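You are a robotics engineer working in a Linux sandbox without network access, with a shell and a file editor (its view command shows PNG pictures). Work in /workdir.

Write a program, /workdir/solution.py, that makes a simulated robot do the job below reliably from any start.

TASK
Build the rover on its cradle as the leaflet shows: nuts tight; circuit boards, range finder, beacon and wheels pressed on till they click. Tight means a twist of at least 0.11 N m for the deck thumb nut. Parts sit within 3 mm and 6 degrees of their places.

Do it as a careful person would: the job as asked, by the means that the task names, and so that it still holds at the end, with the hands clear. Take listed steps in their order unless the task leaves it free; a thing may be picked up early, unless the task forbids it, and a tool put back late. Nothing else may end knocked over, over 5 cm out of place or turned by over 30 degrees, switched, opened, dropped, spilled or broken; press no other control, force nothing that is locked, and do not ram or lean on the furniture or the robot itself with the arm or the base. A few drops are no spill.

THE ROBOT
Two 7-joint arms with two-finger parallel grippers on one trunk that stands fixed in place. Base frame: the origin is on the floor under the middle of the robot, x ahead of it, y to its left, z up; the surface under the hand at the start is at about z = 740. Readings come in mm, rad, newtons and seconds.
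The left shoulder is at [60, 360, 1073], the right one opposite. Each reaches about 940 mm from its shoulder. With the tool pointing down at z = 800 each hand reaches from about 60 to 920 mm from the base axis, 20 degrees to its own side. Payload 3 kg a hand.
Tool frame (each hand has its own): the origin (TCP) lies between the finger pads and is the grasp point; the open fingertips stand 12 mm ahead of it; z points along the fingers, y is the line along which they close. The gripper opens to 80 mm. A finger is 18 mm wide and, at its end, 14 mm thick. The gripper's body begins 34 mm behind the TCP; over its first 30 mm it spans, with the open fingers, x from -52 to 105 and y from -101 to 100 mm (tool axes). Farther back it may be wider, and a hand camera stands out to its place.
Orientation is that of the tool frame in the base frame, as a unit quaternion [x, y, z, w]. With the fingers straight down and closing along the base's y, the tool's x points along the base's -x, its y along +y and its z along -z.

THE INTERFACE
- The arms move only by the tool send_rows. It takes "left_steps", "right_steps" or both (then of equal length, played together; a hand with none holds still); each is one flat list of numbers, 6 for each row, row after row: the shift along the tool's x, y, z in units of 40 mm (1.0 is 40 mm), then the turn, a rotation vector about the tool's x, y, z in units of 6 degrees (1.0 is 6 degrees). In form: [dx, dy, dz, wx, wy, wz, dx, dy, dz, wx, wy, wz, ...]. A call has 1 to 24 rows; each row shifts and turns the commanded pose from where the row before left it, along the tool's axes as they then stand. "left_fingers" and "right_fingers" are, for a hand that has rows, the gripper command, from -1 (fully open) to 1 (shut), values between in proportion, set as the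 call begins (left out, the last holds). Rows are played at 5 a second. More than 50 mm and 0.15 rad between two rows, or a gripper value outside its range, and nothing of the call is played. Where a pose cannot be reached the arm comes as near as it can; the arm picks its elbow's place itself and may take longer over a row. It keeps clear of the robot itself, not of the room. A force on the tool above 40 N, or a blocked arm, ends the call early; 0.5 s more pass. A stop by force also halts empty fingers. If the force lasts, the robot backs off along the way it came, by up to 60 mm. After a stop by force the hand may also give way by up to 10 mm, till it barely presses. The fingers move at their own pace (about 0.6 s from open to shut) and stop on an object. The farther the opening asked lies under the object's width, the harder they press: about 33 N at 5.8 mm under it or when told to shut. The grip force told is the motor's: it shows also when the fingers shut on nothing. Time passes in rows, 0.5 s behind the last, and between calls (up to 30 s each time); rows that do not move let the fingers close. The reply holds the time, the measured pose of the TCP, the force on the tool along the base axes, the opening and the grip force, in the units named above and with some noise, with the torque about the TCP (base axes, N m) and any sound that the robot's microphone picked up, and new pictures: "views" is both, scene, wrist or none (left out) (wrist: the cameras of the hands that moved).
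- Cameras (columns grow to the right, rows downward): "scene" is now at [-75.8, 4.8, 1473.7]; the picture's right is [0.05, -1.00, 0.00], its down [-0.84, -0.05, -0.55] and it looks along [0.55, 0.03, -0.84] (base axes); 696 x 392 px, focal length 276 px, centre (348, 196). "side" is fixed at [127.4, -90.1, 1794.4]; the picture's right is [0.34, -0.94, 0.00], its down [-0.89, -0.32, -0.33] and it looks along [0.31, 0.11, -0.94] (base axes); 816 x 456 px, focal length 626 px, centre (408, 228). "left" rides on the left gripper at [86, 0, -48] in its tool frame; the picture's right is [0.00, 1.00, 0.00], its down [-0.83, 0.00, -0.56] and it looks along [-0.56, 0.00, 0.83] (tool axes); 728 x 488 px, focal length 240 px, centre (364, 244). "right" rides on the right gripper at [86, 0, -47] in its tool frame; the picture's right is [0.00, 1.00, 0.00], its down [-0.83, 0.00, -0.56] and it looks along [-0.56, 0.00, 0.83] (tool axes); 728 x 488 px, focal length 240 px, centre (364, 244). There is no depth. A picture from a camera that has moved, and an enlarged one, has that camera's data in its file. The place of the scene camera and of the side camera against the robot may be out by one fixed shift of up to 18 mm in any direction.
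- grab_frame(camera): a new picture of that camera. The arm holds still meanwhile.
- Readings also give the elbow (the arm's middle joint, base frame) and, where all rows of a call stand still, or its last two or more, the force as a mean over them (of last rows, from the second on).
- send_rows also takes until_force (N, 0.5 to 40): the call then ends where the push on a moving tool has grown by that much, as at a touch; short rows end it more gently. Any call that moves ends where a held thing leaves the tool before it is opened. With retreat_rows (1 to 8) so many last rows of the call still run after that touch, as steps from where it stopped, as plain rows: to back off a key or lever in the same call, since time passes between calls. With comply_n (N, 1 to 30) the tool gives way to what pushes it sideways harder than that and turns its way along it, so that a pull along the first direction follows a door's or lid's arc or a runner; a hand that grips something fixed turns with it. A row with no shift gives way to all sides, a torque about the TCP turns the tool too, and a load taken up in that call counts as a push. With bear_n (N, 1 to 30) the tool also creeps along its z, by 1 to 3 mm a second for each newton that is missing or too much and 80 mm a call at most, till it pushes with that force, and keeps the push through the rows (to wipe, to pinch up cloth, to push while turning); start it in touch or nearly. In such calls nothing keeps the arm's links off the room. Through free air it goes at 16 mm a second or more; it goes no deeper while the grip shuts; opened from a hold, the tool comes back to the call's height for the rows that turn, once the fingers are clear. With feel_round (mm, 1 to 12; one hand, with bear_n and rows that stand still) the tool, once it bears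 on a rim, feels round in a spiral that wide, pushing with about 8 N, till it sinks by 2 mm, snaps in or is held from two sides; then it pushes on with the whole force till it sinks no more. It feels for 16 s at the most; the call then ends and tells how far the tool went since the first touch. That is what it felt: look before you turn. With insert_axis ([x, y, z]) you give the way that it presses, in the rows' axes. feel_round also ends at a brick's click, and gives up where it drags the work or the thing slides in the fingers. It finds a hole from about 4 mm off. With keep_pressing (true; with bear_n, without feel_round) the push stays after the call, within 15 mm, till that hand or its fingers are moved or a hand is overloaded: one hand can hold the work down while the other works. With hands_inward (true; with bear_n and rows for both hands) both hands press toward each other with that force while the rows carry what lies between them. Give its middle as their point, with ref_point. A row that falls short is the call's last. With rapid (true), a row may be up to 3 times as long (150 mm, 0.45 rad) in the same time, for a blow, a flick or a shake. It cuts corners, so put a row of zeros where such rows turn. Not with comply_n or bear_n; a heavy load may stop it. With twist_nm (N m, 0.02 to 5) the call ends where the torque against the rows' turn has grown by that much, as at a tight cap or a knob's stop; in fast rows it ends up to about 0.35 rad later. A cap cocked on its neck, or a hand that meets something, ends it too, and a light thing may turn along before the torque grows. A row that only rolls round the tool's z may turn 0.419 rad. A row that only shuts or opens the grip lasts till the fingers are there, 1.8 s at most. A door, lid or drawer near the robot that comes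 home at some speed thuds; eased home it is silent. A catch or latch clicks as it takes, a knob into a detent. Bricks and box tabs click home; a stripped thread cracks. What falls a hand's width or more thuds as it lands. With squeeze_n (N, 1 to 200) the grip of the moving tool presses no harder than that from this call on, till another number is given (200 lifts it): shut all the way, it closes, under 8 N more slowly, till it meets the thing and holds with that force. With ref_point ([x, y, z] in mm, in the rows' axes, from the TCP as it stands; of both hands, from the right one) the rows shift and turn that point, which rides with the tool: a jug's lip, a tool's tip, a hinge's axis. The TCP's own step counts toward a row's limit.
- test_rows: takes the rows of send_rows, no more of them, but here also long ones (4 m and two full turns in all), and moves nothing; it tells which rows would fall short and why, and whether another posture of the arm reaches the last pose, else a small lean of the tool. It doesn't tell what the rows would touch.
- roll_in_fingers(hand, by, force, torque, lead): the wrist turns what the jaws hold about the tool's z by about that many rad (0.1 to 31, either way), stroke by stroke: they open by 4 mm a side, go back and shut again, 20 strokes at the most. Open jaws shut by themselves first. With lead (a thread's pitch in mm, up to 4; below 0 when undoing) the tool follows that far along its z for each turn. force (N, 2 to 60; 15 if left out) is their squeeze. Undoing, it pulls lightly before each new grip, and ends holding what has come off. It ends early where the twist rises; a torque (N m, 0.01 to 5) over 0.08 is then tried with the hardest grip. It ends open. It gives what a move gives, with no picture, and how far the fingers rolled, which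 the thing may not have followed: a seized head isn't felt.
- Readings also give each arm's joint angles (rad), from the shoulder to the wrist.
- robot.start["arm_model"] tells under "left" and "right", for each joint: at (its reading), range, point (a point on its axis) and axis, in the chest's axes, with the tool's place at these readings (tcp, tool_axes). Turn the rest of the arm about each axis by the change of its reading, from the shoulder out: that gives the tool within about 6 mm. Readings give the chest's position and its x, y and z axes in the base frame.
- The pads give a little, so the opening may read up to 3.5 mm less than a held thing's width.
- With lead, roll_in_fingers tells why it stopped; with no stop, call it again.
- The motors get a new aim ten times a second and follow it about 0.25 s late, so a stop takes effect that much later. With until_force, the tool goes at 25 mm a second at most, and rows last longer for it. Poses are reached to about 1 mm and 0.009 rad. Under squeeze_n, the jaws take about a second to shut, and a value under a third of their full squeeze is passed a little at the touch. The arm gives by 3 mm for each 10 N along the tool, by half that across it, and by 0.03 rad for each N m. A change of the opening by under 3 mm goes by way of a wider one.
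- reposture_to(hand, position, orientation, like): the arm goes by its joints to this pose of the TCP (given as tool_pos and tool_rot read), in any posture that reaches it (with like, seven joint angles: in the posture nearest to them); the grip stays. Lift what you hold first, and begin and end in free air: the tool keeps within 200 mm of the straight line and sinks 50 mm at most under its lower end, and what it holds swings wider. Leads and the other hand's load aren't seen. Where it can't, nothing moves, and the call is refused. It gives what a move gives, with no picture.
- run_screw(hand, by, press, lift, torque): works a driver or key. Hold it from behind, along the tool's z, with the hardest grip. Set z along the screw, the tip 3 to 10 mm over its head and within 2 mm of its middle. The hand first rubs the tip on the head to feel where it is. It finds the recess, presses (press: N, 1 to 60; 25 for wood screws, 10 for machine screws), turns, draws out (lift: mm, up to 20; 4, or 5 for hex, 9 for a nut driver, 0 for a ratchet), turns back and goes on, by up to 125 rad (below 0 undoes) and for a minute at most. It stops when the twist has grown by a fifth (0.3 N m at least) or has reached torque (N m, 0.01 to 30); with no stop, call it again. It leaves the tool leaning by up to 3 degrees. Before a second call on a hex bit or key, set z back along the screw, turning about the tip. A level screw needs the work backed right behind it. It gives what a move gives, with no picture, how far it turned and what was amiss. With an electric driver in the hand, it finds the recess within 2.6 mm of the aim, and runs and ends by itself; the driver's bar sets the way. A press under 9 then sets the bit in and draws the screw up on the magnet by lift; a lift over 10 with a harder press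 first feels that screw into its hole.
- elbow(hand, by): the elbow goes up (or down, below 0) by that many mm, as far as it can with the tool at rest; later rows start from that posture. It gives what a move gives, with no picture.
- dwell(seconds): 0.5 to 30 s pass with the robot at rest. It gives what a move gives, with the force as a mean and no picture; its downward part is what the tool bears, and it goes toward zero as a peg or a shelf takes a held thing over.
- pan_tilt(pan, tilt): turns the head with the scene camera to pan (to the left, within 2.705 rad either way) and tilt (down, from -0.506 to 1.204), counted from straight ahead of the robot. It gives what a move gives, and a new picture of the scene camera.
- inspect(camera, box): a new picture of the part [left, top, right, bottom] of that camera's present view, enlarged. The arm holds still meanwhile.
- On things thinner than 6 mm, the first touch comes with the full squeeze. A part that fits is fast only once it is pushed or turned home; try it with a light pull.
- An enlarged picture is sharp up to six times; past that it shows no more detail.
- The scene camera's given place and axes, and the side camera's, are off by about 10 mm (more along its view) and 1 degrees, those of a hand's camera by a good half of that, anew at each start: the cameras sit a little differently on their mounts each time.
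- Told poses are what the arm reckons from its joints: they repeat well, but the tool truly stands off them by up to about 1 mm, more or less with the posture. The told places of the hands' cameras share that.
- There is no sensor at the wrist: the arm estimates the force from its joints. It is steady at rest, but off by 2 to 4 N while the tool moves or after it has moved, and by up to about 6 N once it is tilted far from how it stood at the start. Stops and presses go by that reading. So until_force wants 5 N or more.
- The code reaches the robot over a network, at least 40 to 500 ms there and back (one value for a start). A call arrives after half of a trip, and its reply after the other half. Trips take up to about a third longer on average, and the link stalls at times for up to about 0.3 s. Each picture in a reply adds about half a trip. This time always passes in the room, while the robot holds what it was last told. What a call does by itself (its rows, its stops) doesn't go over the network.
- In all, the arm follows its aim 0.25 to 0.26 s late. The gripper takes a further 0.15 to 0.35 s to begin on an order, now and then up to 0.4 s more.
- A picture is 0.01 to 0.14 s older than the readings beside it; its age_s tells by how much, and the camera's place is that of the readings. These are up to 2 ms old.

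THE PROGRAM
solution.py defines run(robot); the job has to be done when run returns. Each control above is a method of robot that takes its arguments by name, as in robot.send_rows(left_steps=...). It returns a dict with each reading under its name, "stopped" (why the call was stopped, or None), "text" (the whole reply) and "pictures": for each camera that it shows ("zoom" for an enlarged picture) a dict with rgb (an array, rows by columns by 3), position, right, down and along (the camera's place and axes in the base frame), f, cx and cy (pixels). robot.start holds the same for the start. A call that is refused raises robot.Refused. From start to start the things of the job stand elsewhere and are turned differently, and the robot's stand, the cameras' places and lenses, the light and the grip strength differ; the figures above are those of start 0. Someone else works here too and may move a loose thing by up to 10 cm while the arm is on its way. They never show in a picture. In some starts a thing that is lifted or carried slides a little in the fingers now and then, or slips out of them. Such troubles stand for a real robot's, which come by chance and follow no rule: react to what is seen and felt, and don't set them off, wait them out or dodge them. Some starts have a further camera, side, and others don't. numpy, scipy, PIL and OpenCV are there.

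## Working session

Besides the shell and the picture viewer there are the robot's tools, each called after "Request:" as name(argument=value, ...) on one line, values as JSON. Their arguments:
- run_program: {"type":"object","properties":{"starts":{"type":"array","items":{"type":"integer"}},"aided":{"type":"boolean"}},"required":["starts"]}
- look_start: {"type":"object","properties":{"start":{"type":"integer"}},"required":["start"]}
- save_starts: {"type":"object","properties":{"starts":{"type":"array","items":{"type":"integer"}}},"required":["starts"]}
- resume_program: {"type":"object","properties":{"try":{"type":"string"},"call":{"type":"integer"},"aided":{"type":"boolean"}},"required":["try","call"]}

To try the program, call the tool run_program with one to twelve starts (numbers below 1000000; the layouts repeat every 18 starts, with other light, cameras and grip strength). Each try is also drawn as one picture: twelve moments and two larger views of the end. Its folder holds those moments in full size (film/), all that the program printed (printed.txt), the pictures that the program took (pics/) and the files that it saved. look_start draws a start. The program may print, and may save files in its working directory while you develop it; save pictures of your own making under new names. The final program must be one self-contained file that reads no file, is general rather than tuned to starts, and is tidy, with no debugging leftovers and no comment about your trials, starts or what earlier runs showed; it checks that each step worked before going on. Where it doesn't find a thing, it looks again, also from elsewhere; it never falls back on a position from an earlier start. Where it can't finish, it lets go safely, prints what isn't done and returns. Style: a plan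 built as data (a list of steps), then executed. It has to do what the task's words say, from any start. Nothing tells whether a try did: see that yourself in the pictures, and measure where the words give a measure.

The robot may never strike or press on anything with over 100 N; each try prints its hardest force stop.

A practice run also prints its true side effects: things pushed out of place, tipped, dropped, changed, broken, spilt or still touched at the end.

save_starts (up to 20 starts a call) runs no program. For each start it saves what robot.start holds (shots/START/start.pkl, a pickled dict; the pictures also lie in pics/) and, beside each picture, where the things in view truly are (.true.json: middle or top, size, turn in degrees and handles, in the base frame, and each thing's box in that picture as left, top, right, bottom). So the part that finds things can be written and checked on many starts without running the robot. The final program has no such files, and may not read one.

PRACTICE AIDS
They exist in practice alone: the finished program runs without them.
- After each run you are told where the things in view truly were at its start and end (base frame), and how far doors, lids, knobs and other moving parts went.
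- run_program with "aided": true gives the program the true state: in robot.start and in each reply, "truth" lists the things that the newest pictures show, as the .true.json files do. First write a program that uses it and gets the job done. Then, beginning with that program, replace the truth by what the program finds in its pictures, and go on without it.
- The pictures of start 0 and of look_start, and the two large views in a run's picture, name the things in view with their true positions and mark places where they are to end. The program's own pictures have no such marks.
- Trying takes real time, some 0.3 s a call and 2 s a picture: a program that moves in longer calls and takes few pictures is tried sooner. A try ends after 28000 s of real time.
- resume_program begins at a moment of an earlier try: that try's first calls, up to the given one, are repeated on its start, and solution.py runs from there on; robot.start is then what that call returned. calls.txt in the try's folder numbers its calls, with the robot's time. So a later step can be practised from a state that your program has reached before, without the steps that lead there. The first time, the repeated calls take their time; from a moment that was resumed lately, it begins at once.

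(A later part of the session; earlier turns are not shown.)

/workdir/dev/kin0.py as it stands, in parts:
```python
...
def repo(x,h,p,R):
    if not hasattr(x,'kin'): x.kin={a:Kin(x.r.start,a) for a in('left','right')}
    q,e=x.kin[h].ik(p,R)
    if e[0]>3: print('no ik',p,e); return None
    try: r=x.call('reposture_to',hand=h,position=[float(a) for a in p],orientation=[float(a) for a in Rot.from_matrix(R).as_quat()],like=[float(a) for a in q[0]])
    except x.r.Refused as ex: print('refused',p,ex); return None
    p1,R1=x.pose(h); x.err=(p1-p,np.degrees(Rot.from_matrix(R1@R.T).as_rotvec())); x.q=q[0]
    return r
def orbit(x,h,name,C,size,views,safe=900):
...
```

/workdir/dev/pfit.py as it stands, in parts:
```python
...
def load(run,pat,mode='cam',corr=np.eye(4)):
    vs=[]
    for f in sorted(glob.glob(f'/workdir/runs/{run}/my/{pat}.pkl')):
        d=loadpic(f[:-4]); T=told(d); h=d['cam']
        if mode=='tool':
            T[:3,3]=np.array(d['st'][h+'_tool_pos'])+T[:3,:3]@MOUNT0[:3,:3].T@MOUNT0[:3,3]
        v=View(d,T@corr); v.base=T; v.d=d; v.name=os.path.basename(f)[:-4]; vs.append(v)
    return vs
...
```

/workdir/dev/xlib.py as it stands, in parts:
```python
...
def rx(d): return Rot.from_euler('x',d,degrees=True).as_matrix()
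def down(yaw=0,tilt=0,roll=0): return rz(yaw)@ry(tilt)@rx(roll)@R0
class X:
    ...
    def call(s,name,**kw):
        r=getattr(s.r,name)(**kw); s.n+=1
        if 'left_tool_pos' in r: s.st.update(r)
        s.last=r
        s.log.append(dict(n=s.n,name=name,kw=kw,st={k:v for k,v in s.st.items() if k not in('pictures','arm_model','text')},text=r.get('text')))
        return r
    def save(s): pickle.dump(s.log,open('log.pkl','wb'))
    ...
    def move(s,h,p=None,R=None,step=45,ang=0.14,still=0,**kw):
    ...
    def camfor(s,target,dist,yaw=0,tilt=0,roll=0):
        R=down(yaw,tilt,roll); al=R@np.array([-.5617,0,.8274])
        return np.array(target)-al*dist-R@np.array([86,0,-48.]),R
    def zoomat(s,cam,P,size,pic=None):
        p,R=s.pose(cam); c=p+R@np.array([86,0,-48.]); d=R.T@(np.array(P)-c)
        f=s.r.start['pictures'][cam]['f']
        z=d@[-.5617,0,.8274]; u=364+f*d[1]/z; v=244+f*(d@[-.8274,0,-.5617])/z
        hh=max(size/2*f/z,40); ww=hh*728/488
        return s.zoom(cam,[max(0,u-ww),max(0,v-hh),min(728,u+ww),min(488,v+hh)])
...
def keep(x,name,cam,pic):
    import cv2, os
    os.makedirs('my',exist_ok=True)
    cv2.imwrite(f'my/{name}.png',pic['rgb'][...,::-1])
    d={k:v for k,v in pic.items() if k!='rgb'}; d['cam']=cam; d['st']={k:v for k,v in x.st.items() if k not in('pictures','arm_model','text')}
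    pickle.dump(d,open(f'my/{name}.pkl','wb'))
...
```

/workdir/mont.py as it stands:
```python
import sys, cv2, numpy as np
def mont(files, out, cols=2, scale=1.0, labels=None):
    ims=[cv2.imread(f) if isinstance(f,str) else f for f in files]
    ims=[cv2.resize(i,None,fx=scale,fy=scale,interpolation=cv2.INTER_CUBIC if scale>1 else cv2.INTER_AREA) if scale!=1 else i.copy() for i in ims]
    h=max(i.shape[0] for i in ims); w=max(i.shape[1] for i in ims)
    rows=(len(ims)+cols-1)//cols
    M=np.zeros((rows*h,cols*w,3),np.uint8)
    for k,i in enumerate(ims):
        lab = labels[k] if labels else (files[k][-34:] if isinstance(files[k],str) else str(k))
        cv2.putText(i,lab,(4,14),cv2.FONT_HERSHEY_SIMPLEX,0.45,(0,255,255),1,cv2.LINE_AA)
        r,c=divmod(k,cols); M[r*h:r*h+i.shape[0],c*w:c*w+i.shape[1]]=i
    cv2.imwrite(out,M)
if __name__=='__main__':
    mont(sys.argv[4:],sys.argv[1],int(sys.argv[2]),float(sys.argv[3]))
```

```bash
cd /workdir; cat > dev/layouts.py <<'E'
import json,glob,numpy as np
SH={'gear motor':'M','battery pack':'B','deck spacer':'s','deck thumb nut':'n','rover deck':'D','rover controller':'C','motor shield':'S','range finder':'F','rover beacon':'b'}
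def layout(n):
    out=[]
    for f in glob.glob(f'/workdir/shots/{n}/pics/*.true.json'):
        for t in json.load(open(f))['things']:
            if t['name'] in SH and not any(o['name']==t['name'] and o['centre']==t['centre'] for o in out): out.append(t)
    return sorted(out,key=lambda t:(list(SH).index(t['name']),-t['centre'][1]))
if __name__=='__main__':
  for n in range(18):
    print(n,' '.join(f"{SH[t['name']]}({t['centre'][0]:.0f},{t['centre'][1]:.0f},{t['centre'][2]-700:.0f}"+(f" y{t['yaw']:.0f}" if SH[t['name']] in 'DCSF' or (SH[t['name']] in 'sn' and t['tilt']>3) else '')+(f" t{t['tilt']}" if t['tilt']>0 and t['name']!='gear motor' else '')+')' for t in layout(n)))
E
python3 dev/layouts.py
```

```text
0 M(431,156,59) M(432,-155,59) B(477,-234,57) s(319,352,46 y-175 t90) s(598,347,51) s(380,305,59) s(322,301,59) n(253,-28,46) n(351,-89,54) n(492,-102,54) n(576,-353,50 y-9 t90) D(490,262,64 y-90) C(433,-436,49 y55) S(287,-134,53 y159 t9) F(272,366,61 y-135) b(395,97,65)
1 M(631,106,59) M(632,-205,59) B(677,-257,57) s(488,329,51) s(544,101,59) s(812,8,51) s(463,-101,51) n(482,-210,54) n(747,-260,54) n(483,-285,54) n(633,-428,46) D(690,212,64 y-90) C(552,-465,49 y-81) S(533,-95,59 y179) F(586,43,69 y95) b(553,210,65)
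2 M(581,6,59) M(582,-305,59) B(757,-468,56 t10) s(684,236,51) s(400,-2,51) s(407,-180,51) s(552,-260,59) n(403,-97,46) n(535,-398,54) n(589,-401,54) n(432,-426,54) D(640,112,64 y-90) C(488,-561,49 y-139) S(649,-505,53 y79 t9) F(505,87,57 y-146 t90) b(432,-244,65)
3 M(632,156,59) M(632,-156,59) B(717,-383,49) s(602,352,46 y2 t90) s(497,297,59) s(458,175,51) s(482,-9,59) n(626,-200,54) n(462,-242,46) n(835,-287,46) n(623,-385,46) D(752,305,63 y103 t9) C(743,-222,57 y-21) S(474,-298,55 y-84 t19) F(531,-69,69 y163) b(499,-168,65)
4 M(481,6,59) M(482,-305,59) B(592,-455,57) s(356,7,59) s(312,-12,51) s(483,-44,59) s(319,-209,51) n(550,-230,54) n(609,-243,54) n(407,-257,54) n(451,-578,46) D(615,146,61 y96 t9) C(340,-396,57 y-22) S(457,-508,53 y160 t8) F(402,-56,69 y-175) b(347,46,65)
5 M(531,6,59) M(532,-305,59) B(720,-442,54 t11) s(542,232,51) s(373,129,51) s(517,127,59) s(417,-16,59) n(411,-257,54) n(511,-424,54) n(394,-437,54) n(570,-511,46) D(628,146,64 y-91) C(545,-607,49 y25) S(575,-381,57 y4) F(450,243,61 y14) b(657,-339,65)
6 M(531,106,59) M(531,-206,59) B(714,-372,54 t15) s(599,349,51) s(349,177,51) s(346,103,51) s(569,-166,59) n(515,40,54) n(462,-261,54) n(542,-262,54) n(640,-312,54) D(590,212,64 y-90) C(604,-469,49 y-134) S(443,-453,49 y-156) F(387,68,69 y68) b(428,138,65)
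7 M(581,156,59) M(582,-155,59) B(665,-271,57) s(476,384,51) s(568,223,59) s(417,4,46 y89 t90) s(767,-12,51) n(506,15,54) n(544,-79,54) n(408,-246,46) n(517,-365,46) D(693,292,64 y81) C(812,-307,49 y-172) S(651,-391,49 y154) F(575,-252,69 y150) b(447,-93,65)
8 M(531,106,59) M(532,-205,59) B(600,-290,57) s(443,303,51) s(691,129,59) s(369,5,51) s(369,-21,46 y90 t90) n(498,41,54) n(369,-165,46) n(388,-243,54) n(407,-290,54) D(607,230,64 y75) C(600,-436,49 y-163) S(502,-347,57 y21) F(575,-148,69 y-124) b(393,194,65)
9 M(531,106,59) M(532,-205,59) B(619,-285,57) s(578,323,51) s(692,87,59) s(421,74,59) s(621,65,59) n(447,-87,54) n(428,-164,54) n(750,-297,46) n(495,-360,54) D(590,212,64 y-90) C(425,-421,54 y28 t6) S(387,-280,57 y-59) F(572,46,69 y-95) b(471,92,65)
10 M(581,156,59) M(582,-155,59) B(781,-315,54 t7) s(764,187,46 y-92 t90) s(682,109,59) s(515,93,59) s(742,66,59) n(483,120,54) n(613,110,54) n(571,86,54) n(640,-274,54) D(636,274,64 y83) C(640,-382,53 y-146 t7) S(506,-384,49 y101) F(437,-115,69 y-1) b(529,-112,65)
11 M(431,156,59) M(432,-155,59) B(554,-221,57) s(364,191,59) s(557,188,59) s(265,-7,51) s(299,-98,59) n(404,-78,54) n(311,-129,54) n(251,-268,46) n(605,-358,46) D(490,262,64 y-90) C(447,-252,57 y85) S(472,-444,49 y131) F(595,37,69 y-89) b(321,124,65)
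12 M(482,106,59) M(482,-206,59) B(622,-265,57) s(303,205,51) s(640,127,59) s(413,90,59) s(405,-2,59) n(611,36,54) n(425,-403,50 y6 t90) n(329,-456,46) n(433,-480,46) D(540,212,64 y-90) C(372,-163,57 y-68) S(636,-375,56 y28 t15) F(313,-40,61 y-124) b(423,-261,65)
13 M(481,156,59) M(482,-155,59) B(656,-286,57 t11) s(447,367,51) s(424,297,59) s(342,156,59) s(398,131,59) n(321,103,48 y160 t26) n(547,86,54) n(332,-196,54) n(347,-266,54) D(611,299,61 y-87 t9) C(398,-432,49 y18) S(490,-348,55 y-23 t14) F(481,-263,69 y134) b(467,240,65)
14 M(631,6,59) M(632,-305,59) B(723,-374,57) s(544,220,51) s(548,38,59) s(572,-44,59) s(464,-49,51) n(460,-135,46) n(634,-244,54) n(586,-262,54) n(811,-404,50 y83 t90) D(690,112,64 y-90) C(566,-576,49 y-114) S(563,-375,57 y-26) F(487,116,69 y-98) b(757,-54,65)
15 M(531,156,59) M(532,-155,59) B(497,-388,49) s(389,327,59) s(474,259,59) s(689,107,59) s(646,77,59) n(553,-79,54) n(442,-100,54) n(610,-102,54) n(611,-194,54) D(590,262,64 y-90) C(386,-226,57 y10) S(569,-261,57 y-131) F(358,-12,49 y-124 t90) b(499,-206,65)
16 M(531,106,59) M(532,-205,59) B(559,-278,57) s(349,205,51) s(550,66,59) s(713,32,46 y-103 t90) s(386,-101,59) n(372,1,48 y-153 t23) n(457,-32,54) n(390,-181,54) n(642,-403,50 y-113 t90) D(590,212,64 y-90) C(412,-251,57 y141) S(466,-503,49 y-112) F(636,-142,69 y81) b(450,57,65)
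17 M(582,6,59) M(582,-306,59) B(611,-383,57) s(417,163,51) s(474,13,59) s(555,-59,59) s(404,-174,51) n(679,-244,54) n(605,-246,54) n(502,-439,54) n(488,-519,46) D(640,112,64 y-90) C(646,-541,49 y0) S(424,-273,53 y178 t9) F(464,188,69 y64) b(652,-42,65)
```

```bash
cd /workdir; cat > dev/e4.py <<'E'
import os
START=int(os.getcwd().split('start')[-1]) if 'start' in os.getcwd() else -1
def grip(x,h,p,yaw,op=1):
    R=down(yaw); repo(x,h,np.array([p[0],p[1],880.]),R)
    x.move(h,[p[0],p[1],p[2]+40],R,**{h+'_fingers':op}); x.move(h,p,R,step=10)
    r=x.call('send_rows',**{h+'_steps':[0]*30,h+'_fingers':1}); print('grip',r[h+'_gripper_width'],r[h+'_grasp_force'])
    x.move(h,[p[0],p[1],p[2]+15],R,step=10)
    keep(x,f'held{x.n}',h,x.zoomat(h,np.array(p)+[0,0,15],80))
    x.move(h,[p[0],p[1],900],R)
def showit(x,h,name,yaws,size=90):
    o='right' if h=='left' else 'left'; s=1 if h=='left' else -1
    C=np.array([520,0,1000.])
    p,R=x.camfor(C,190,90*s,-45); print('cam',p)
    repo(x,o,p+[0,-100*s,0],R)
    for i,(tilt,spin) in enumerate(yaws):
        Rh=rx(-s*tilt)@down(spin*s)
        if repo(x,h,C,Rh) is None: continue
        if i==0: repo(x,o,p,R)
        keep(x,f'{name}{i}',o,x.zoomat(o,C+Rh[:,2]*8,size))
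def run(robot):
    x=X(robot); np.set_printoptions(precision=2,suppress=True)
    CV=[(60,0,260),(0,0,260),(0,30,260),(-90,30,240),(-90,0,240),(-140,0,280)]
    mir=lambda V:[(-a,b,c) for a,b,c in V]
    V=[(60,-10,190),(0,-20,200),(0,30,180),(-45,-20,200),(-90,-20,200),(-150,-15,200)]
    Y=[(0,0),(0,-90),(0,60),(45,0),(70,0),(70,-90)]
    if START==23:
        repo(x,'right',np.array([480,-450,1050.]),down(0))
        orbit(x,'left','chassis',[590,-150,775],210,CV[:5])
        orbit(x,'left','finder',[450,243,761],65,V)
        grip(x,'left',[450,243,771],14,-.2); showit(x,'left','finderheld',Y,70)
    if START==41:
        repo(x,'left',np.array([480,400,1050.]),down(0))
        orbit(x,'right','chassis',[590,-150,775],210,mir(CV))
        orbit(x,'right','shield',[575,-381,757],90,mir(V))
        grip(x,'right',[575,-381,762],94,-1); showit(x,'right','shieldheld',Y)
    if START==29:
        repo(x,'left',np.array([480,400,1050.]),down(0))
        orbit(x,'right','chassis',[490,0,775],210,mir(CV))
        orbit(x,'right','wheel',[535,-135,778],90,[(-70,-15,240),(0,30,220),(0,0,220),(90,0,220),(90,-20,240)],950)
        grip(x,'right',[447,-252,762],-5,-1); showit(x,'right','ctrlheld',Y)
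    if START==47:
        repo(x,'right',np.array([480,-450,1050.]),down(0))
        orbit(x,'left','chassis',[490,0,775],210,CV)
        orbit(x,'left','deck',[490,262,760],200,[(-90,-28,260),(0,-28,260)])
        grip(x,'left',[490,262,774],0,-.8); showit(x,'left','deckheld',Y,190)
    if START==34:
        repo(x,'right',np.array([480,-450,1050.]),down(0))
        orbit(x,'left','chassis',[590,-50,775],210,CV)
        grip(x,'left',[450,57,770],0,-.2); showit(x,'left','beaconheld',Y,50)
    if START==52:
        repo(x,'left',np.array([480,400,1050.]),down(0))
        orbit(x,'right','chassis',[590,-50,775],210,mir(CV))
        grip(x,'right',[457,-32,762],0,-.2); showit(x,'right','nutheld',Y,40)
    x.save()
E
cat dev/xlib.py dev/kin0.py dev/e4.py > solution.py
python3 - <<'E'
import glob,cv2,numpy as np
from mont import mont
def g(fs,k=1.5): return [(cv2.imread(f)*k).clip(0,255).astype(np.uint8) for f in fs]
mont(g(sorted(glob.glob('runs/006_start0/my/wheel*.png'))+sorted(glob.glob('runs/006_start0/my/beacon*.png'))[1:]+sorted(glob.glob('runs/006_start18/my/nut*.png'))[:4]),'v/a.png',3,.7)
E
```

```text
(no output)
```

View /workdir/v/a.png

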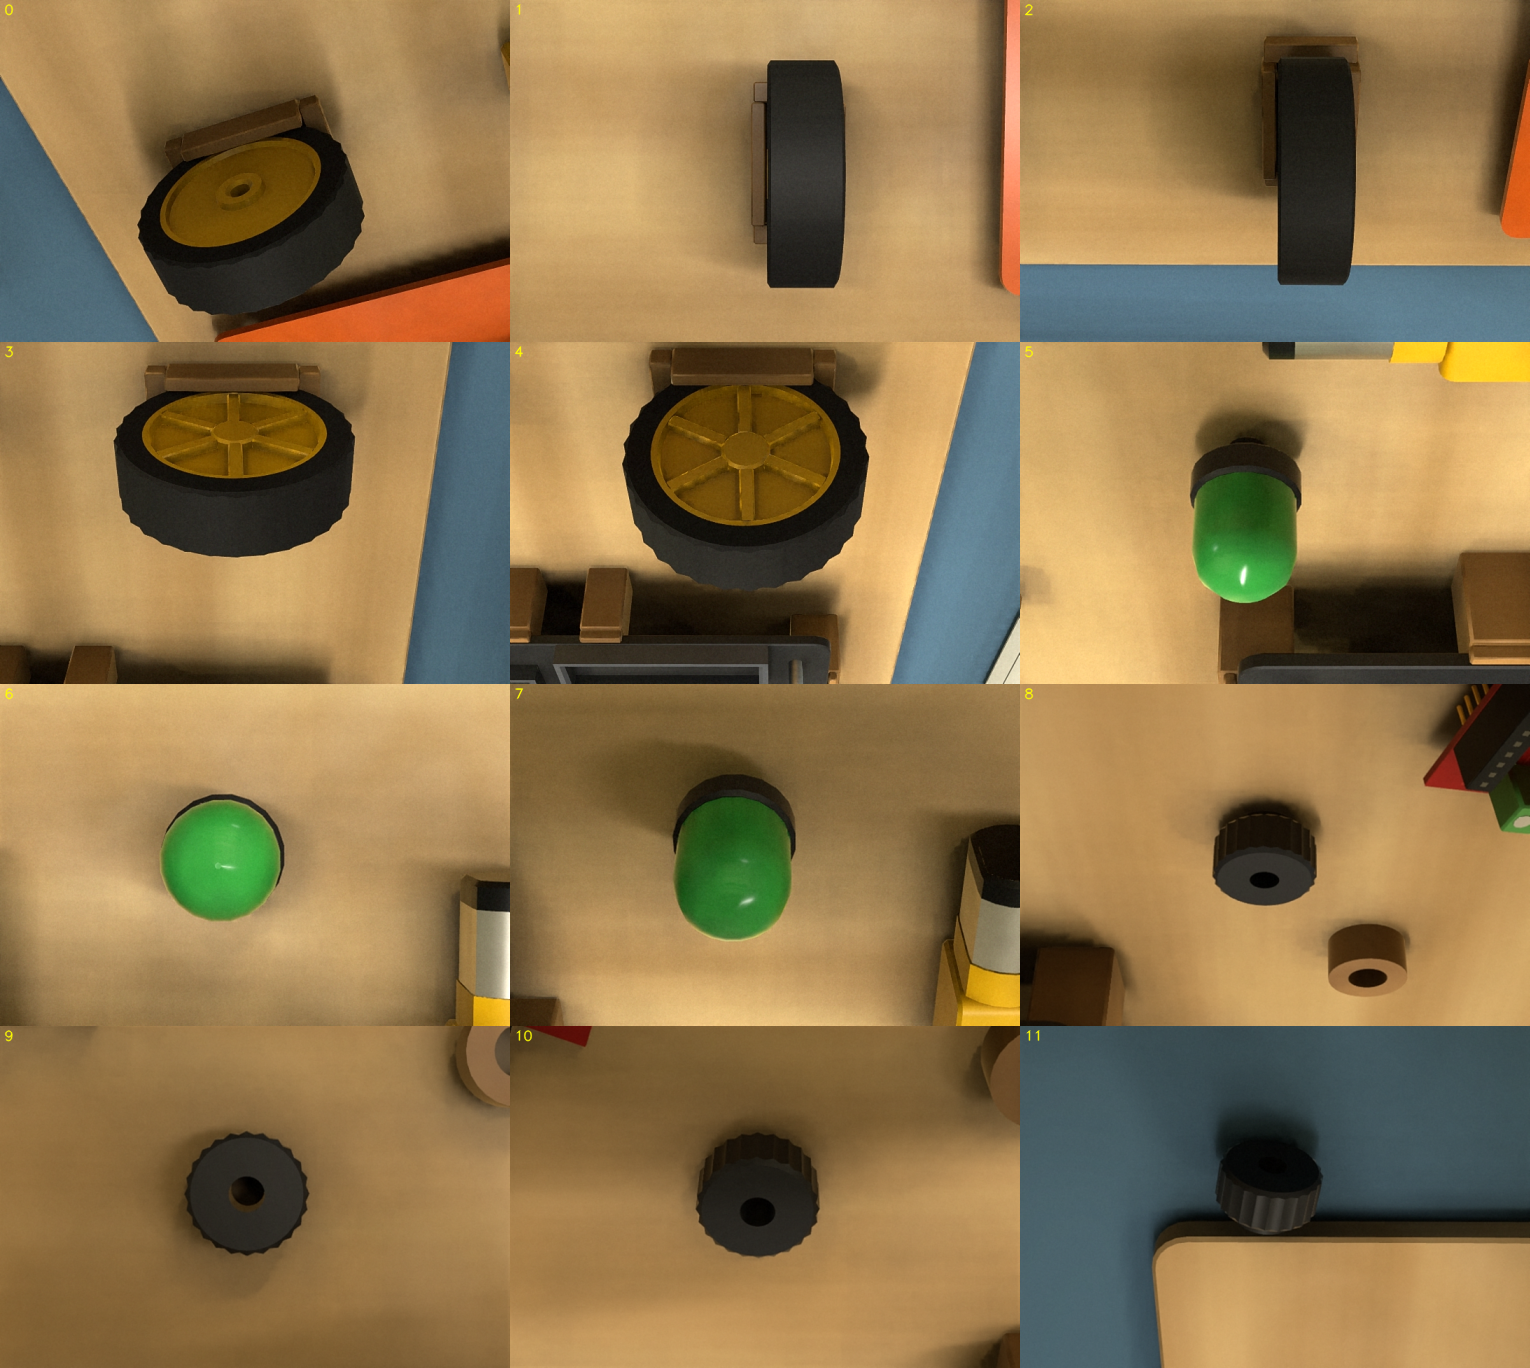

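Request:
run_program(starts=[23,41,29,47,34,52])

```text
start 23: the program ran to its end; ended at 65 s after 41 calls; force stops 0; side effects: rover sensor is still touched; picture: runs/007_start23/film.png
truly, at the start (base frame, mm): gear motor middle [531.0, 6.0, 759.0], turned 77.0 degrees; gear motor middle [532.0, -305.0, 759.0], turned 103.0 degrees; battery pack middle [720.0, -442.0, 754.0], turned 84.0 degrees; deck spacer middle [373.0, 129.0, 751.0], turned -26.0 degrees; deck spacer middle [417.0, -16.0, 759.0], turned -30.0 degrees; deck spacer middle [517.0, 127.0, 759.0], turned -98.0 degrees; deck spacer middle [542.0, 232.0, 751.0], turned 127.0 degrees; rover deck middle [628.0, 146.0, 764.0], turned -91.0 degrees; deck thumb nut middle [411.0, -257.0, 754.0], turned -18.0 degrees; deck thumb nut middle [511.0, -424.0, 754.0], turned 155.0 degrees; deck thumb nut middle [570.0, -511.0, 746.0], turned -38.0 degrees; deck thumb nut middle [394.0, -437.0, 754.0], turned -172.0 degrees; rover controller middle [545.0, -607.0, 749.0], turned 25.0 degrees; motor shield middle [575.0, -381.0, 757.0], turned 4.0 degrees; range finder middle [450.0, 243.0, 761.0], turned 14.0 degrees; rover beacon middle [657.0, -339.0, 765.0], turned -41.0 degrees
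truly, at the end (base frame, mm): gear motor middle [531.0, 6.0, 759.0], turned 77.0 degrees; gear motor middle [532.0, -305.0, 759.0], turned 103.0 degrees; battery pack middle [720.0, -442.0, 754.0], turned 84.0 degrees; deck spacer middle [373.0, 129.0, 751.0], turned -26.0 degrees; deck spacer middle [417.0, -16.0, 759.0], turned -30.0 degrees; deck spacer middle [517.0, 127.0, 759.0], turned -98.0 degrees; deck spacer middle [542.0, 232.0, 751.0], turned 127.0 degrees; rover deck middle [628.0, 146.0, 764.0], turned -91.0 degrees; deck thumb nut middle [411.0, -257.0, 754.0], turned -18.0 degrees; deck thumb nut middle [511.0, -424.0, 754.0], turned 155.0 degrees; deck thumb nut middle [570.0, -511.0, 746.0], turned -38.0 degrees; deck thumb nut middle [394.0, -437.0, 754.0], turned -172.0 degrees; rover controller middle [545.0, -607.0, 749.0], turned 25.0 degrees; motor shield middle [575.0, -381.0, 757.0], turned 4.0 degrees; range finder middle [520.0, -9.0, 996.0], turned -90.0 degrees; rover beacon middle [657.0, -339.0, 765.0], turned -41.0 degrees
no ik [ 621.56 -150.    949.75] [419.09]
no ik [ 590.   -183.02  929.81] [378.11]
grip 18.5 41.3
cam [ 520.    -91.87 1062.57]
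refused [ 520.    -91.87 1062.57] it found no way there; nothing moved

start 41: the program ran to its end; ended at 73 s after 47 calls; force stops 0; side effects: rover shield is still touched; picture: runs/007_start41/film.png
truly, at the start (base frame, mm): gear motor middle [531.0, 6.0, 759.0], turned 77.0 degrees; gear motor middle [532.0, -305.0, 759.0], turned 103.0 degrees; battery pack middle [720.0, -442.0, 754.0], turned 84.0 degrees; deck spacer middle [373.0, 129.0, 751.0], turned -26.0 degrees; deck spacer middle [417.0, -16.0, 759.0], turned -30.0 degrees; deck spacer middle [517.0, 127.0, 759.0], turned -98.0 degrees; deck spacer middle [542.0, 232.0, 751.0], turned 127.0 degrees; rover deck middle [628.0, 146.0, 764.0], turned -91.0 degrees; deck thumb nut middle [411.0, -257.0, 754.0], turned -18.0 degrees; deck thumb nut middle [511.0, -424.0, 754.0], turned 155.0 degrees; deck thumb nut middle [570.0, -511.0, 746.0], turned -38.0 degrees; deck thumb nut middle [394.0, -437.0, 754.0], turned -172.0 degrees; rover controller middle [545.0, -607.0, 749.0], turned 25.0 degrees; motor shield middle [575.0, -381.0, 757.0], turned 4.0 degrees; range finder middle [450.0, 243.0, 761.0], turned 14.0 degrees; rover beacon middle [657.0, -339.0, 765.0], turned -41.0 degrees
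truly, at the end (base frame, mm): gear motor middle [531.0, 6.0, 759.0], turned 78.0 degrees; gear motor middle [532.0, -305.0, 759.0], turned 102.0 degrees; battery pack middle [720.0, -442.0, 754.0], turned 84.0 degrees; deck spacer middle [373.0, 129.0, 751.0], turned -26.0 degrees; deck spacer middle [417.0, -16.0, 759.0], turned -30.0 degrees; deck spacer middle [517.0, 127.0, 759.0], turned -98.0 degrees; deck spacer middle [542.0, 232.0, 751.0], turned 127.0 degrees; rover deck middle [628.0, 146.0, 764.0], turned -91.0 degrees; deck thumb nut middle [411.0, -257.0, 754.0], turned -18.0 degrees; deck thumb nut middle [511.0, -424.0, 754.0], turned 155.0 degrees; deck thumb nut middle [394.0, -437.0, 754.0], turned -172.0 degrees; rover controller middle [545.0, -607.0, 749.0], turned 25.0 degrees; motor shield middle [520.0, 5.0, 998.0], turned 0.0 degrees; range finder middle [450.0, 243.0, 761.0], turned 14.0 degrees; rover beacon middle [657.0, -339.0, 765.0], turned -41.0 degrees; rover wheel middle [641.0, 0.0, 778.0], turned -2.0 degrees
grip 53.4 44.0
cam [ 520.     91.87 1062.57]
refused [ 520.     91.87 1062.57] it found no way there; nothing moved

start 29: the program ran to its end; ended at 58 s after 43 calls; force stops 0; side effects: rover controller is still touched; picture: runs/007_start29/film.png
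truly, at the start (base frame, mm): gear motor middle [431.0, 156.0, 759.0], turned 77.0 degrees; gear motor middle [432.0, -155.0, 759.0], turned 103.0 degrees; battery pack middle [554.0, -221.0, 757.0], turned 44.0 degrees; deck spacer middle [557.0, 188.0, 759.0], turned 100.0 degrees; deck spacer middle [364.0, 191.0, 759.0], turned -87.0 degrees; deck spacer middle [265.0, -7.0, 751.0], turned 96.0 degrees; deck spacer middle [299.0, -98.0, 759.0], turned 100.0 degrees; rover deck middle [490.0, 262.0, 764.0], turned -90.0 degrees; deck thumb nut middle [311.0, -129.0, 754.0], turned -70.0 degrees; deck thumb nut middle [404.0, -78.0, 754.0], turned 13.0 degrees; deck thumb nut middle [251.0, -268.0, 746.0], turned -76.0 degrees; deck thumb nut middle [605.0, -358.0, 746.0], turned -178.0 degrees; rover controller middle [447.0, -252.0, 757.0], turned 85.0 degrees; motor shield middle [472.0, -444.0, 749.0], turned 131.0 degrees; range finder middle [595.0, 37.0, 769.0], turned -89.0 degrees; rover beacon middle [321.0, 124.0, 765.0], turned 10.0 degrees
truly, at the end (base frame, mm): gear motor middle [431.0, 156.0, 759.0], turned 77.0 degrees; gear motor middle [432.0, -155.0, 759.0], turned 103.0 degrees; battery pack middle [554.0, -221.0, 757.0], turned 44.0 degrees; deck spacer middle [557.0, 188.0, 759.0], turned 100.0 degrees; deck spacer middle [364.0, 191.0, 759.0], turned -87.0 degrees; deck spacer middle [265.0, -7.0, 751.0], turned 96.0 degrees; deck spacer middle [299.0, -98.0, 759.0], turned 100.0 degrees; rover deck middle [490.0, 262.0, 764.0], turned -90.0 degrees; deck thumb nut middle [311.0, -129.0, 754.0], turned -70.0 degrees; deck thumb nut middle [404.0, -78.0, 754.0], turned 13.0 degrees; deck thumb nut middle [251.0, -268.0, 746.0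], turned -76.0 degrees; deck thumb nut middle [605.0, -358.0, 746.0], turned -178.0 degrees; rover controller middle [520.0, 4.0, 998.0], turned 180.0 degrees; motor shield middle [472.0, -444.0, 749.0], turned 131.0 degrees; range finder middle [595.0, 37.0, 769.0], turned -89.0 degrees; rover beacon middle [321.0, 124.0, 765.0], turned 10.0 degrees
no ik [505.55 -54.08 950.  ] [20.53]
grip 55.3 30.1
cam [ 520.     91.87 1062.57]
refused [ 520.     91.87 1062.57] it found no way there; nothing moved

start 47: the program ran to its end; ended at 68 s after 37 calls; force stops 0; side effects: rover deck is still touched; picture: runs/007_start47/film.png
truly, at the start (base frame, mm): gear motor middle [431.0, 156.0, 759.0], turned 77.0 degrees; gear motor middle [432.0, -155.0, 759.0], turned 103.0 degrees; battery pack middle [554.0, -221.0, 757.0], turned 44.0 degrees; deck spacer middle [557.0, 188.0, 759.0], turned 100.0 degrees; deck spacer middle [364.0, 191.0, 759.0], turned -87.0 degrees; deck spacer middle [265.0, -7.0, 751.0], turned 96.0 degrees; deck spacer middle [299.0, -98.0, 759.0], turned 100.0 degrees; rover deck middle [490.0, 262.0, 764.0], turned -90.0 degrees; deck thumb nut middle [311.0, -129.0, 754.0], turned -70.0 degrees; deck thumb nut middle [404.0, -78.0, 754.0], turned 13.0 degrees; deck thumb nut middle [251.0, -268.0, 746.0], turned -76.0 degrees; deck thumb nut middle [605.0, -358.0, 746.0], turned -178.0 degrees; rover controller middle [447.0, -252.0, 757.0], turned 85.0 degrees; motor shield middle [472.0, -444.0, 749.0], turned 131.0 degrees; range finder middle [595.0, 37.0, 769.0], turned -89.0 degrees; rover beacon middle [321.0, 124.0, 765.0], turned 10.0 degrees
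truly, at the end (base frame, mm): gear motor middle [431.0, 156.0, 759.0], turned 75.0 degrees; gear motor middle [432.0, -155.0, 759.0], turned 104.0 degrees; battery pack middle [554.0, -221.0, 757.0], turned 44.0 degrees; deck spacer middle [557.0, 188.0, 759.0], turned 100.0 degrees; deck spacer middle [364.0, 191.0, 759.0], turned -87.0 degrees; deck spacer middle [265.0, -7.0, 751.0], turned 96.0 degrees; deck spacer middle [299.0, -98.0, 759.0], turned 100.0 degrees; rover deck middle [520.0, -9.0, 996.0], turned -180.0 degrees; deck thumb nut middle [311.0, -129.0, 754.0], turned -70.0 degrees; deck thumb nut middle [404.0, -78.0, 754.0], turned 13.0 degrees; deck thumb nut middle [251.0, -268.0, 746.0], turned -76.0 degrees; deck thumb nut middle [605.0, -358.0, 746.0], turned -178.0 degrees; rover controller middle [447.0, -252.0, 757.0], turned 85.0 degrees; motor shield middle [472.0, -444.0, 749.0], turned 131.0 degrees; range finder middle [595.0, 37.0, 769.0], turned -89.0 degrees; rover beacon middle [321.0, 124.0, 765.0], turned 10.0 degrees
no ik [358.53 262.   879.37] [62.51]
grip 35.5 32.2
cam [ 520.    -91.87 1062.57]
refused [ 520.    -91.87 1062.57] it found no way there; nothing moved

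start 34: the program ran to its end; ended at 52 s after 34 calls; force stops 0; side effects: rover beacon is still touched; picture: runs/007_start34/film.png
truly, at the start (base frame, mm): gear motor middle [531.0, 106.0, 759.0], turned 90.0 degrees; gear motor middle [532.0, -205.0, 759.0], turned 91.0 degrees; battery pack middle [559.0, -278.0, 757.0], turned 143.0 degrees; deck spacer middle [349.0, 205.0, 751.0], turned -130.0 degrees; deck spacer middle [386.0, -101.0, 759.0], turned -72.0 degrees; deck spacer middle [713.0, 32.0, 746.0], turned -103.0 degrees; deck spacer middle [550.0, 66.0, 759.0], turned -58.0 degrees; rover deck middle [590.0, 212.0, 764.0], turned -90.0 degrees; deck thumb nut middle [372.0, 1.0, 748.0], turned -153.0 degrees; deck thumb nut middle [642.0, -403.0, 750.0], turned -113.0 degrees; deck thumb nut middle [457.0, -32.0, 754.0], turned -70.0 degrees; deck thumb nut middle [390.0, -181.0, 754.0], turned -67.0 degrees; rover controller middle [412.0, -251.0, 757.0], turned 141.0 degrees; motor shield middle [466.0, -503.0, 749.0], turned -112.0 degrees; range finder middle [636.0, -142.0, 769.0], turned 81.0 degrees; rover beacon middle [450.0, 57.0, 765.0], turned 0.0 degrees
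truly, at the end (base frame, mm): gear motor middle [531.0, 106.0, 759.0], turned 89.0 degrees; gear motor middle [532.0, -205.0, 759.0], turned 91.0 degrees; battery pack middle [559.0, -278.0, 757.0], turned 143.0 degrees; deck spacer middle [349.0, 205.0, 751.0], turned -130.0 degrees; deck spacer middle [386.0, -101.0, 759.0], turned -72.0 degrees; deck spacer middle [713.0, 32.0, 746.0], turned -103.0 degrees; deck spacer middle [550.0, 66.0, 759.0], turned -58.0 degrees; rover deck middle [590.0, 212.0, 764.0], turned -90.0 degrees; deck thumb nut middle [372.0, 1.0, 748.0], turned -153.0 degrees; deck thumb nut middle [642.0, -403.0, 750.0], turned -113.0 degrees; deck thumb nut middle [457.0, -32.0, 754.0], turned -70.0 degrees; deck thumb nut middle [390.0, -181.0, 754.0], turned -67.0 degrees; rover controller middle [412.0, -251.0, 757.0], turned 141.0 degrees; motor shield middle [466.0, -503.0, 749.0], turned -112.0 degrees; range finder middle [636.0, -142.0, 769.0], turned 81.0 degrees; rover beacon middle [521.0, -4.0, 997.0], turned -61.0 degrees
grip 20.6 21.9
cam [ 520.    -91.87 1062.57]
refused [ 520.    -91.87 1062.57] it found no way there; nothing moved

start 52: the program ran to its end; ended at 49 s after 34 calls; force stops 0; side effects: rover nut2 is still touched; picture: runs/007_start52/film.png
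truly, at the start (base frame, mm): gear motor middle [531.0, 106.0, 759.0], turned 90.0 degrees; gear motor middle [532.0, -205.0, 759.0], turned 91.0 degrees; battery pack middle [559.0, -278.0, 757.0], turned 143.0 degrees; deck spacer middle [349.0, 205.0, 751.0], turned -130.0 degrees; deck spacer middle [386.0, -101.0, 759.0], turned -72.0 degrees; deck spacer middle [713.0, 32.0, 746.0], turned -103.0 degrees; deck spacer middle [550.0, 66.0, 759.0], turned -58.0 degrees; rover deck middle [590.0, 212.0, 764.0], turned -90.0 degrees; deck thumb nut middle [372.0, 1.0, 748.0], turned -153.0 degrees; deck thumb nut middle [642.0, -403.0, 750.0], turned -113.0 degrees; deck thumb nut middle [457.0, -32.0, 754.0], turned -70.0 degrees; deck thumb nut middle [390.0, -181.0, 754.0], turned -67.0 degrees; rover controller middle [412.0, -251.0, 757.0], turned 141.0 degrees; motor shield middle [466.0, -503.0, 749.0], turned -112.0 degrees; range finder middle [636.0, -142.0, 769.0], turned 81.0 degrees; rover beacon middle [450.0, 57.0, 765.0], turned 0.0 degrees
truly, at the end (base frame, mm): gear motor middle [531.0, 106.0, 759.0], turned 90.0 degrees; gear motor middle [532.0, -205.0, 759.0], turned 90.0 degrees; battery pack middle [559.0, -278.0, 757.0], turned 143.0 degrees; deck spacer middle [349.0, 205.0, 751.0], turned -130.0 degrees; deck spacer middle [386.0, -101.0, 759.0], turned -72.0 degrees; deck spacer middle [713.0, 32.0, 746.0], turned -103.0 degrees; deck spacer middle [550.0, 66.0, 759.0], turned -58.0 degrees; rover deck middle [590.0, 212.0, 764.0], turned -90.0 degrees; deck thumb nut middle [372.0, 1.0, 748.0], turned -153.0 degrees; deck thumb nut middle [520.0, 6.0, 998.0], turned 8.0 degrees; deck thumb nut middle [390.0, -181.0, 754.0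], turned -67.0 degrees; rover controller middle [412.0, -251.0, 757.0], turned 141.0 degrees; motor shield middle [466.0, -503.0, 749.0], turned -112.0 degrees; range finder middle [636.0, -142.0, 769.0], turned 81.0 degrees; rover beacon middle [450.0, 57.0, 765.0], turned 0.0 degrees; rover wheel middle [641.0, 100.0, 778.0], turned -2.0 degrees
grip 18.7 44.4
cam [ 520.     91.87 1062.57]
refused [ 520.     91.87 1062.57] it found no way there; nothing moved
```

```bash
cd /workdir; ls runs/007_*/my/*.png | grep -v chassis | xargs -n1 basename | tr '\n' ' '; python3 - <<'E'
import glob,cv2,numpy as np
from mont import mont
def g(fs,k=1.3): return [(cv2.imread(f)*k).clip(0,255).astype(np.uint8) for f in fs]
def crop(ims,a=.5): 
    return [cv2.resize(i[int(244*(1-a)):int(244*(1+a)),int(364*(1-a)):int(364*(1+a))],(728,488),interpolation=cv2.INTER_CUBIC) for i in ims]
mont(g(sorted(glob.glob('runs/007_*/my/held*.png'))),'v/a.png',2)
mont(g(sorted(glob.glob('runs/007_start23/my/finder*.png'))),'v/b.png',3,.7)
E
```

```text
finder_left0.png finder_left1.png finder_left2.png finder_left3.png finder_left4.png finder_left5.png finderheld0.png finderheld1.png finderheld2.png finderheld3.png finderheld4.png finderheld5.png held25.png ctrlheld0.png ctrlheld1.png ctrlheld2.png ctrlheld3.png ctrlheld4.png ctrlheld5.png held27.png wheel_right1.png wheel_right2.png wheel_right3.png wheel_right4.png beaconheld0.png beaconheld1.png beaconheld2.png beaconheld3.png beaconheld4.png beaconheld5.png held18.png held31.png shield_right0.png shield_right1.png shield_right2.png shield_right3.png shield_right4.png shield_right5.png shieldheld0.png shieldheld1.png shieldheld2.png shieldheld3.png shieldheld4.png shieldheld5.png deck_left0.png deckheld0.png deckheld1.png deckheld2.png deckheld3.png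 deckheld4.png deckheld5.png held21.png held18.png nutheld0.png nutheld1.png nutheld2.png nutheld3.png nutheld4.png nutheld5.png 
```

View /workdir/v/a.png

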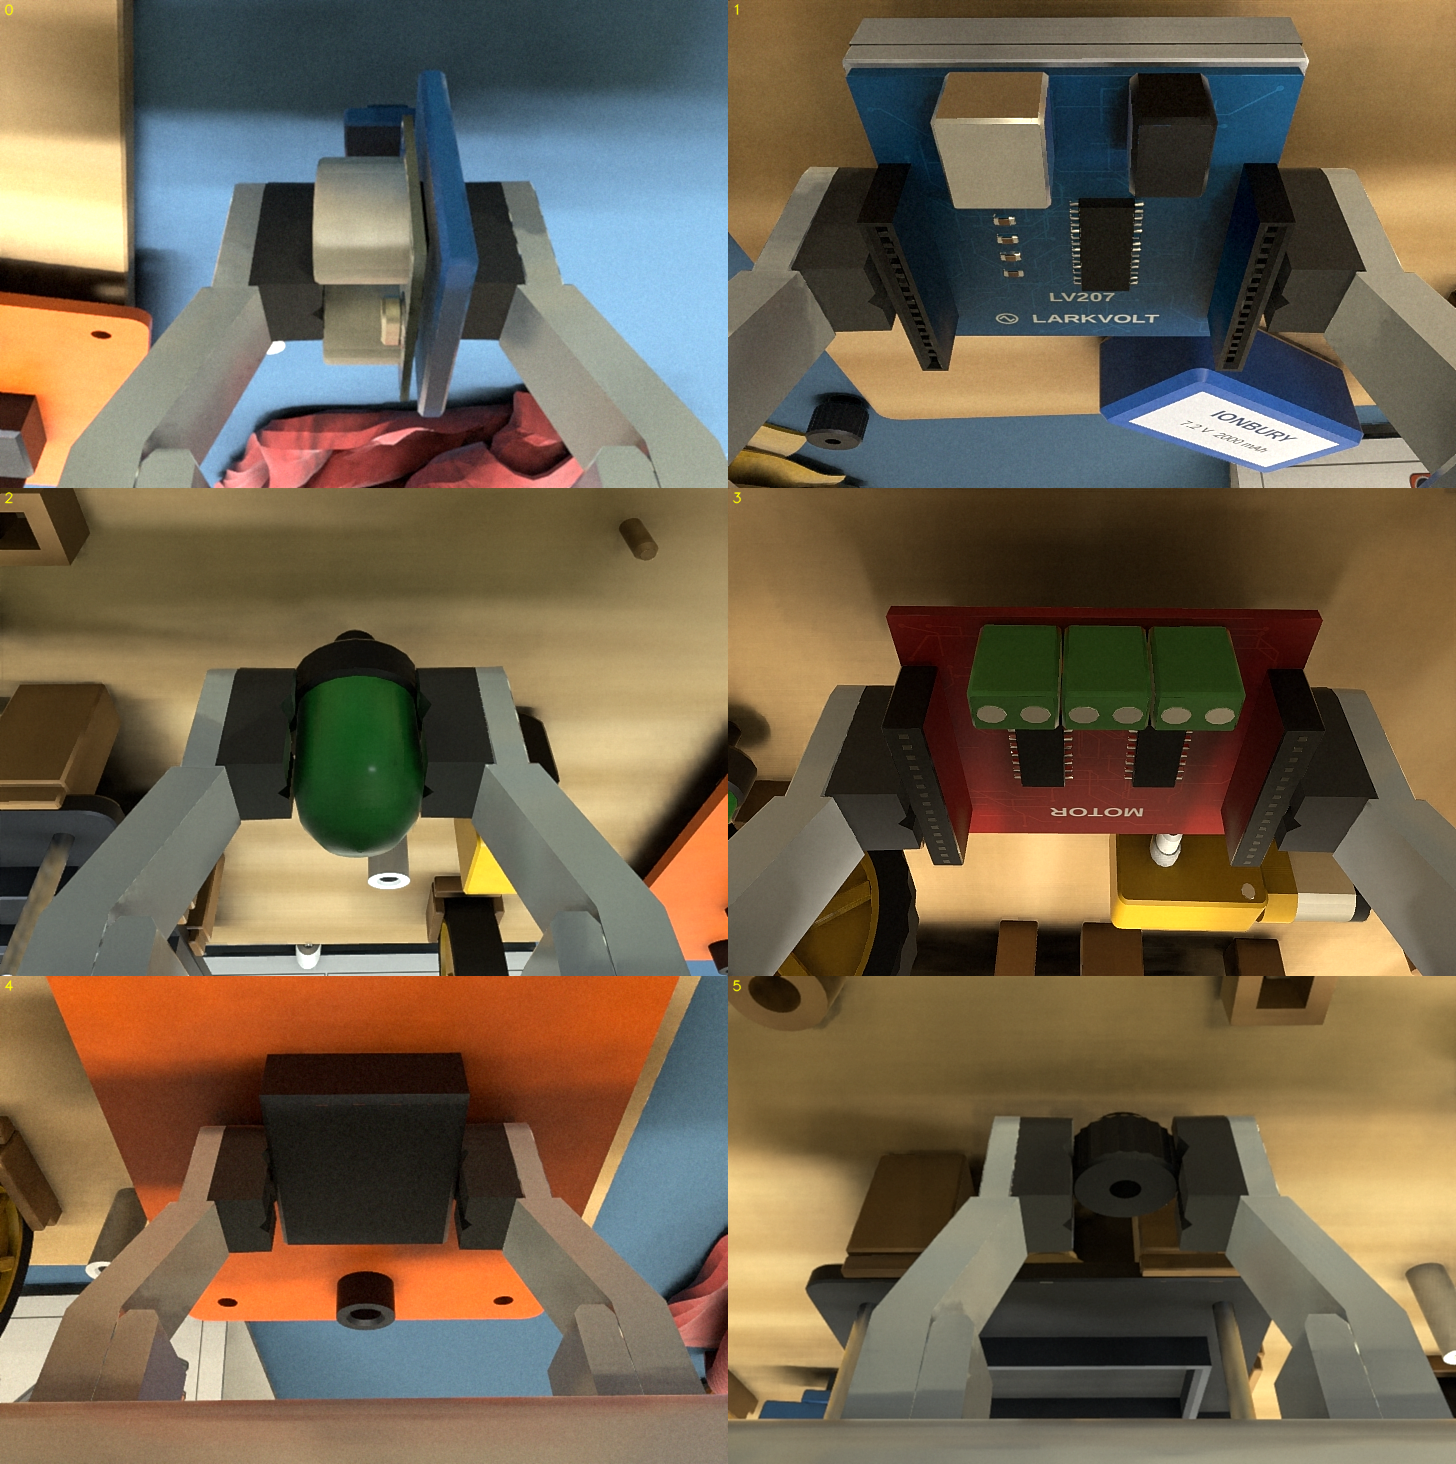

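View /workdir/v/b.png

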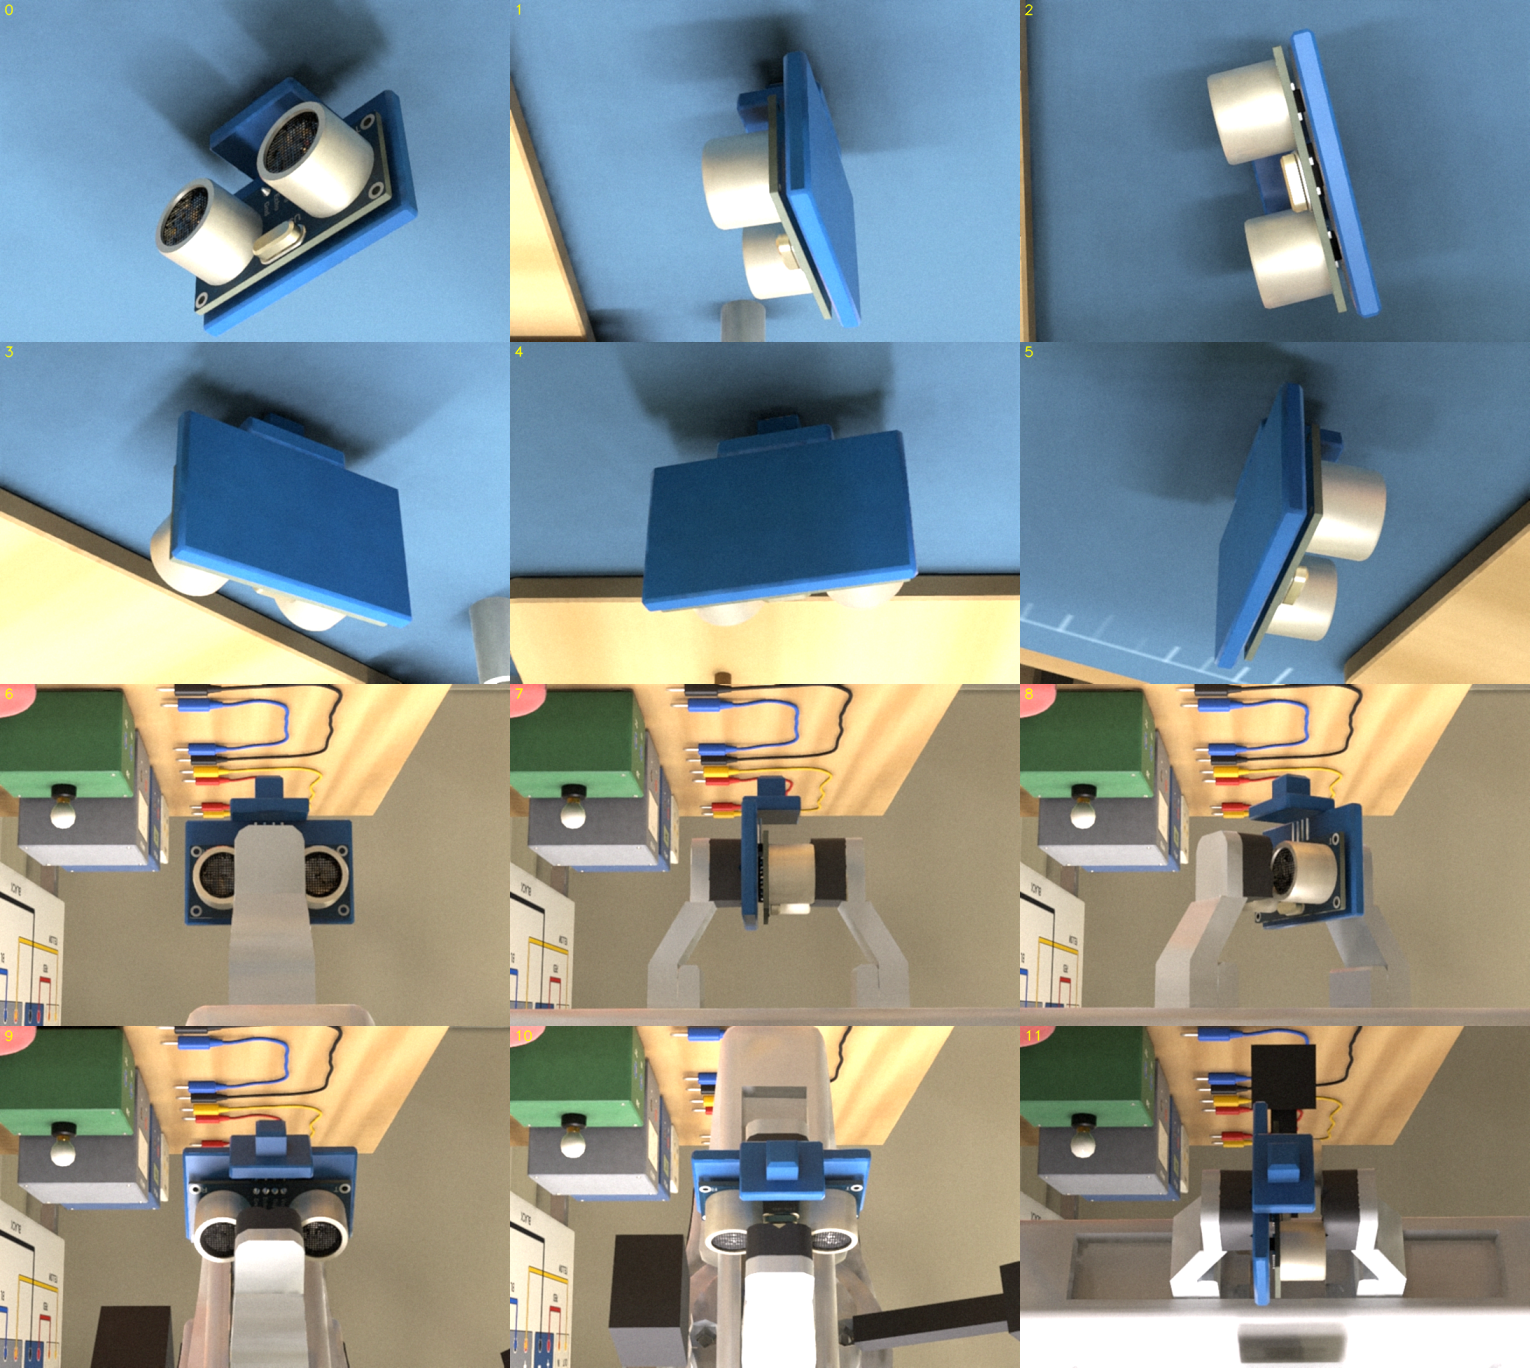

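```bash
cd /workdir; python3 - <<'E'
import glob,cv2,numpy as np
from mont import mont
def g(fs,k=1.2): return [(cv2.imread(glob.glob('runs/007_*/my/'+f+'.png')[0])*k).clip(0,255).astype(np.uint8) for f in fs]
def crop(ims,a=.5): 
    return [cv2.resize(i[int(244*(1-a)):int(244*(1+a)),int(364*(1-a)):int(364*(1+a))],(728,488),interpolation=cv2.INTER_CUBIC) for i in ims]
mont(crop(g(['ctrlheld3','ctrlheld4','shieldheld1','shieldheld3']),.75)+g(['deckheld3'])+crop(g(['nutheld3','nutheld1','beaconheld1']),.5),'v/a.png',2)
E
```

```text
(no output)
```

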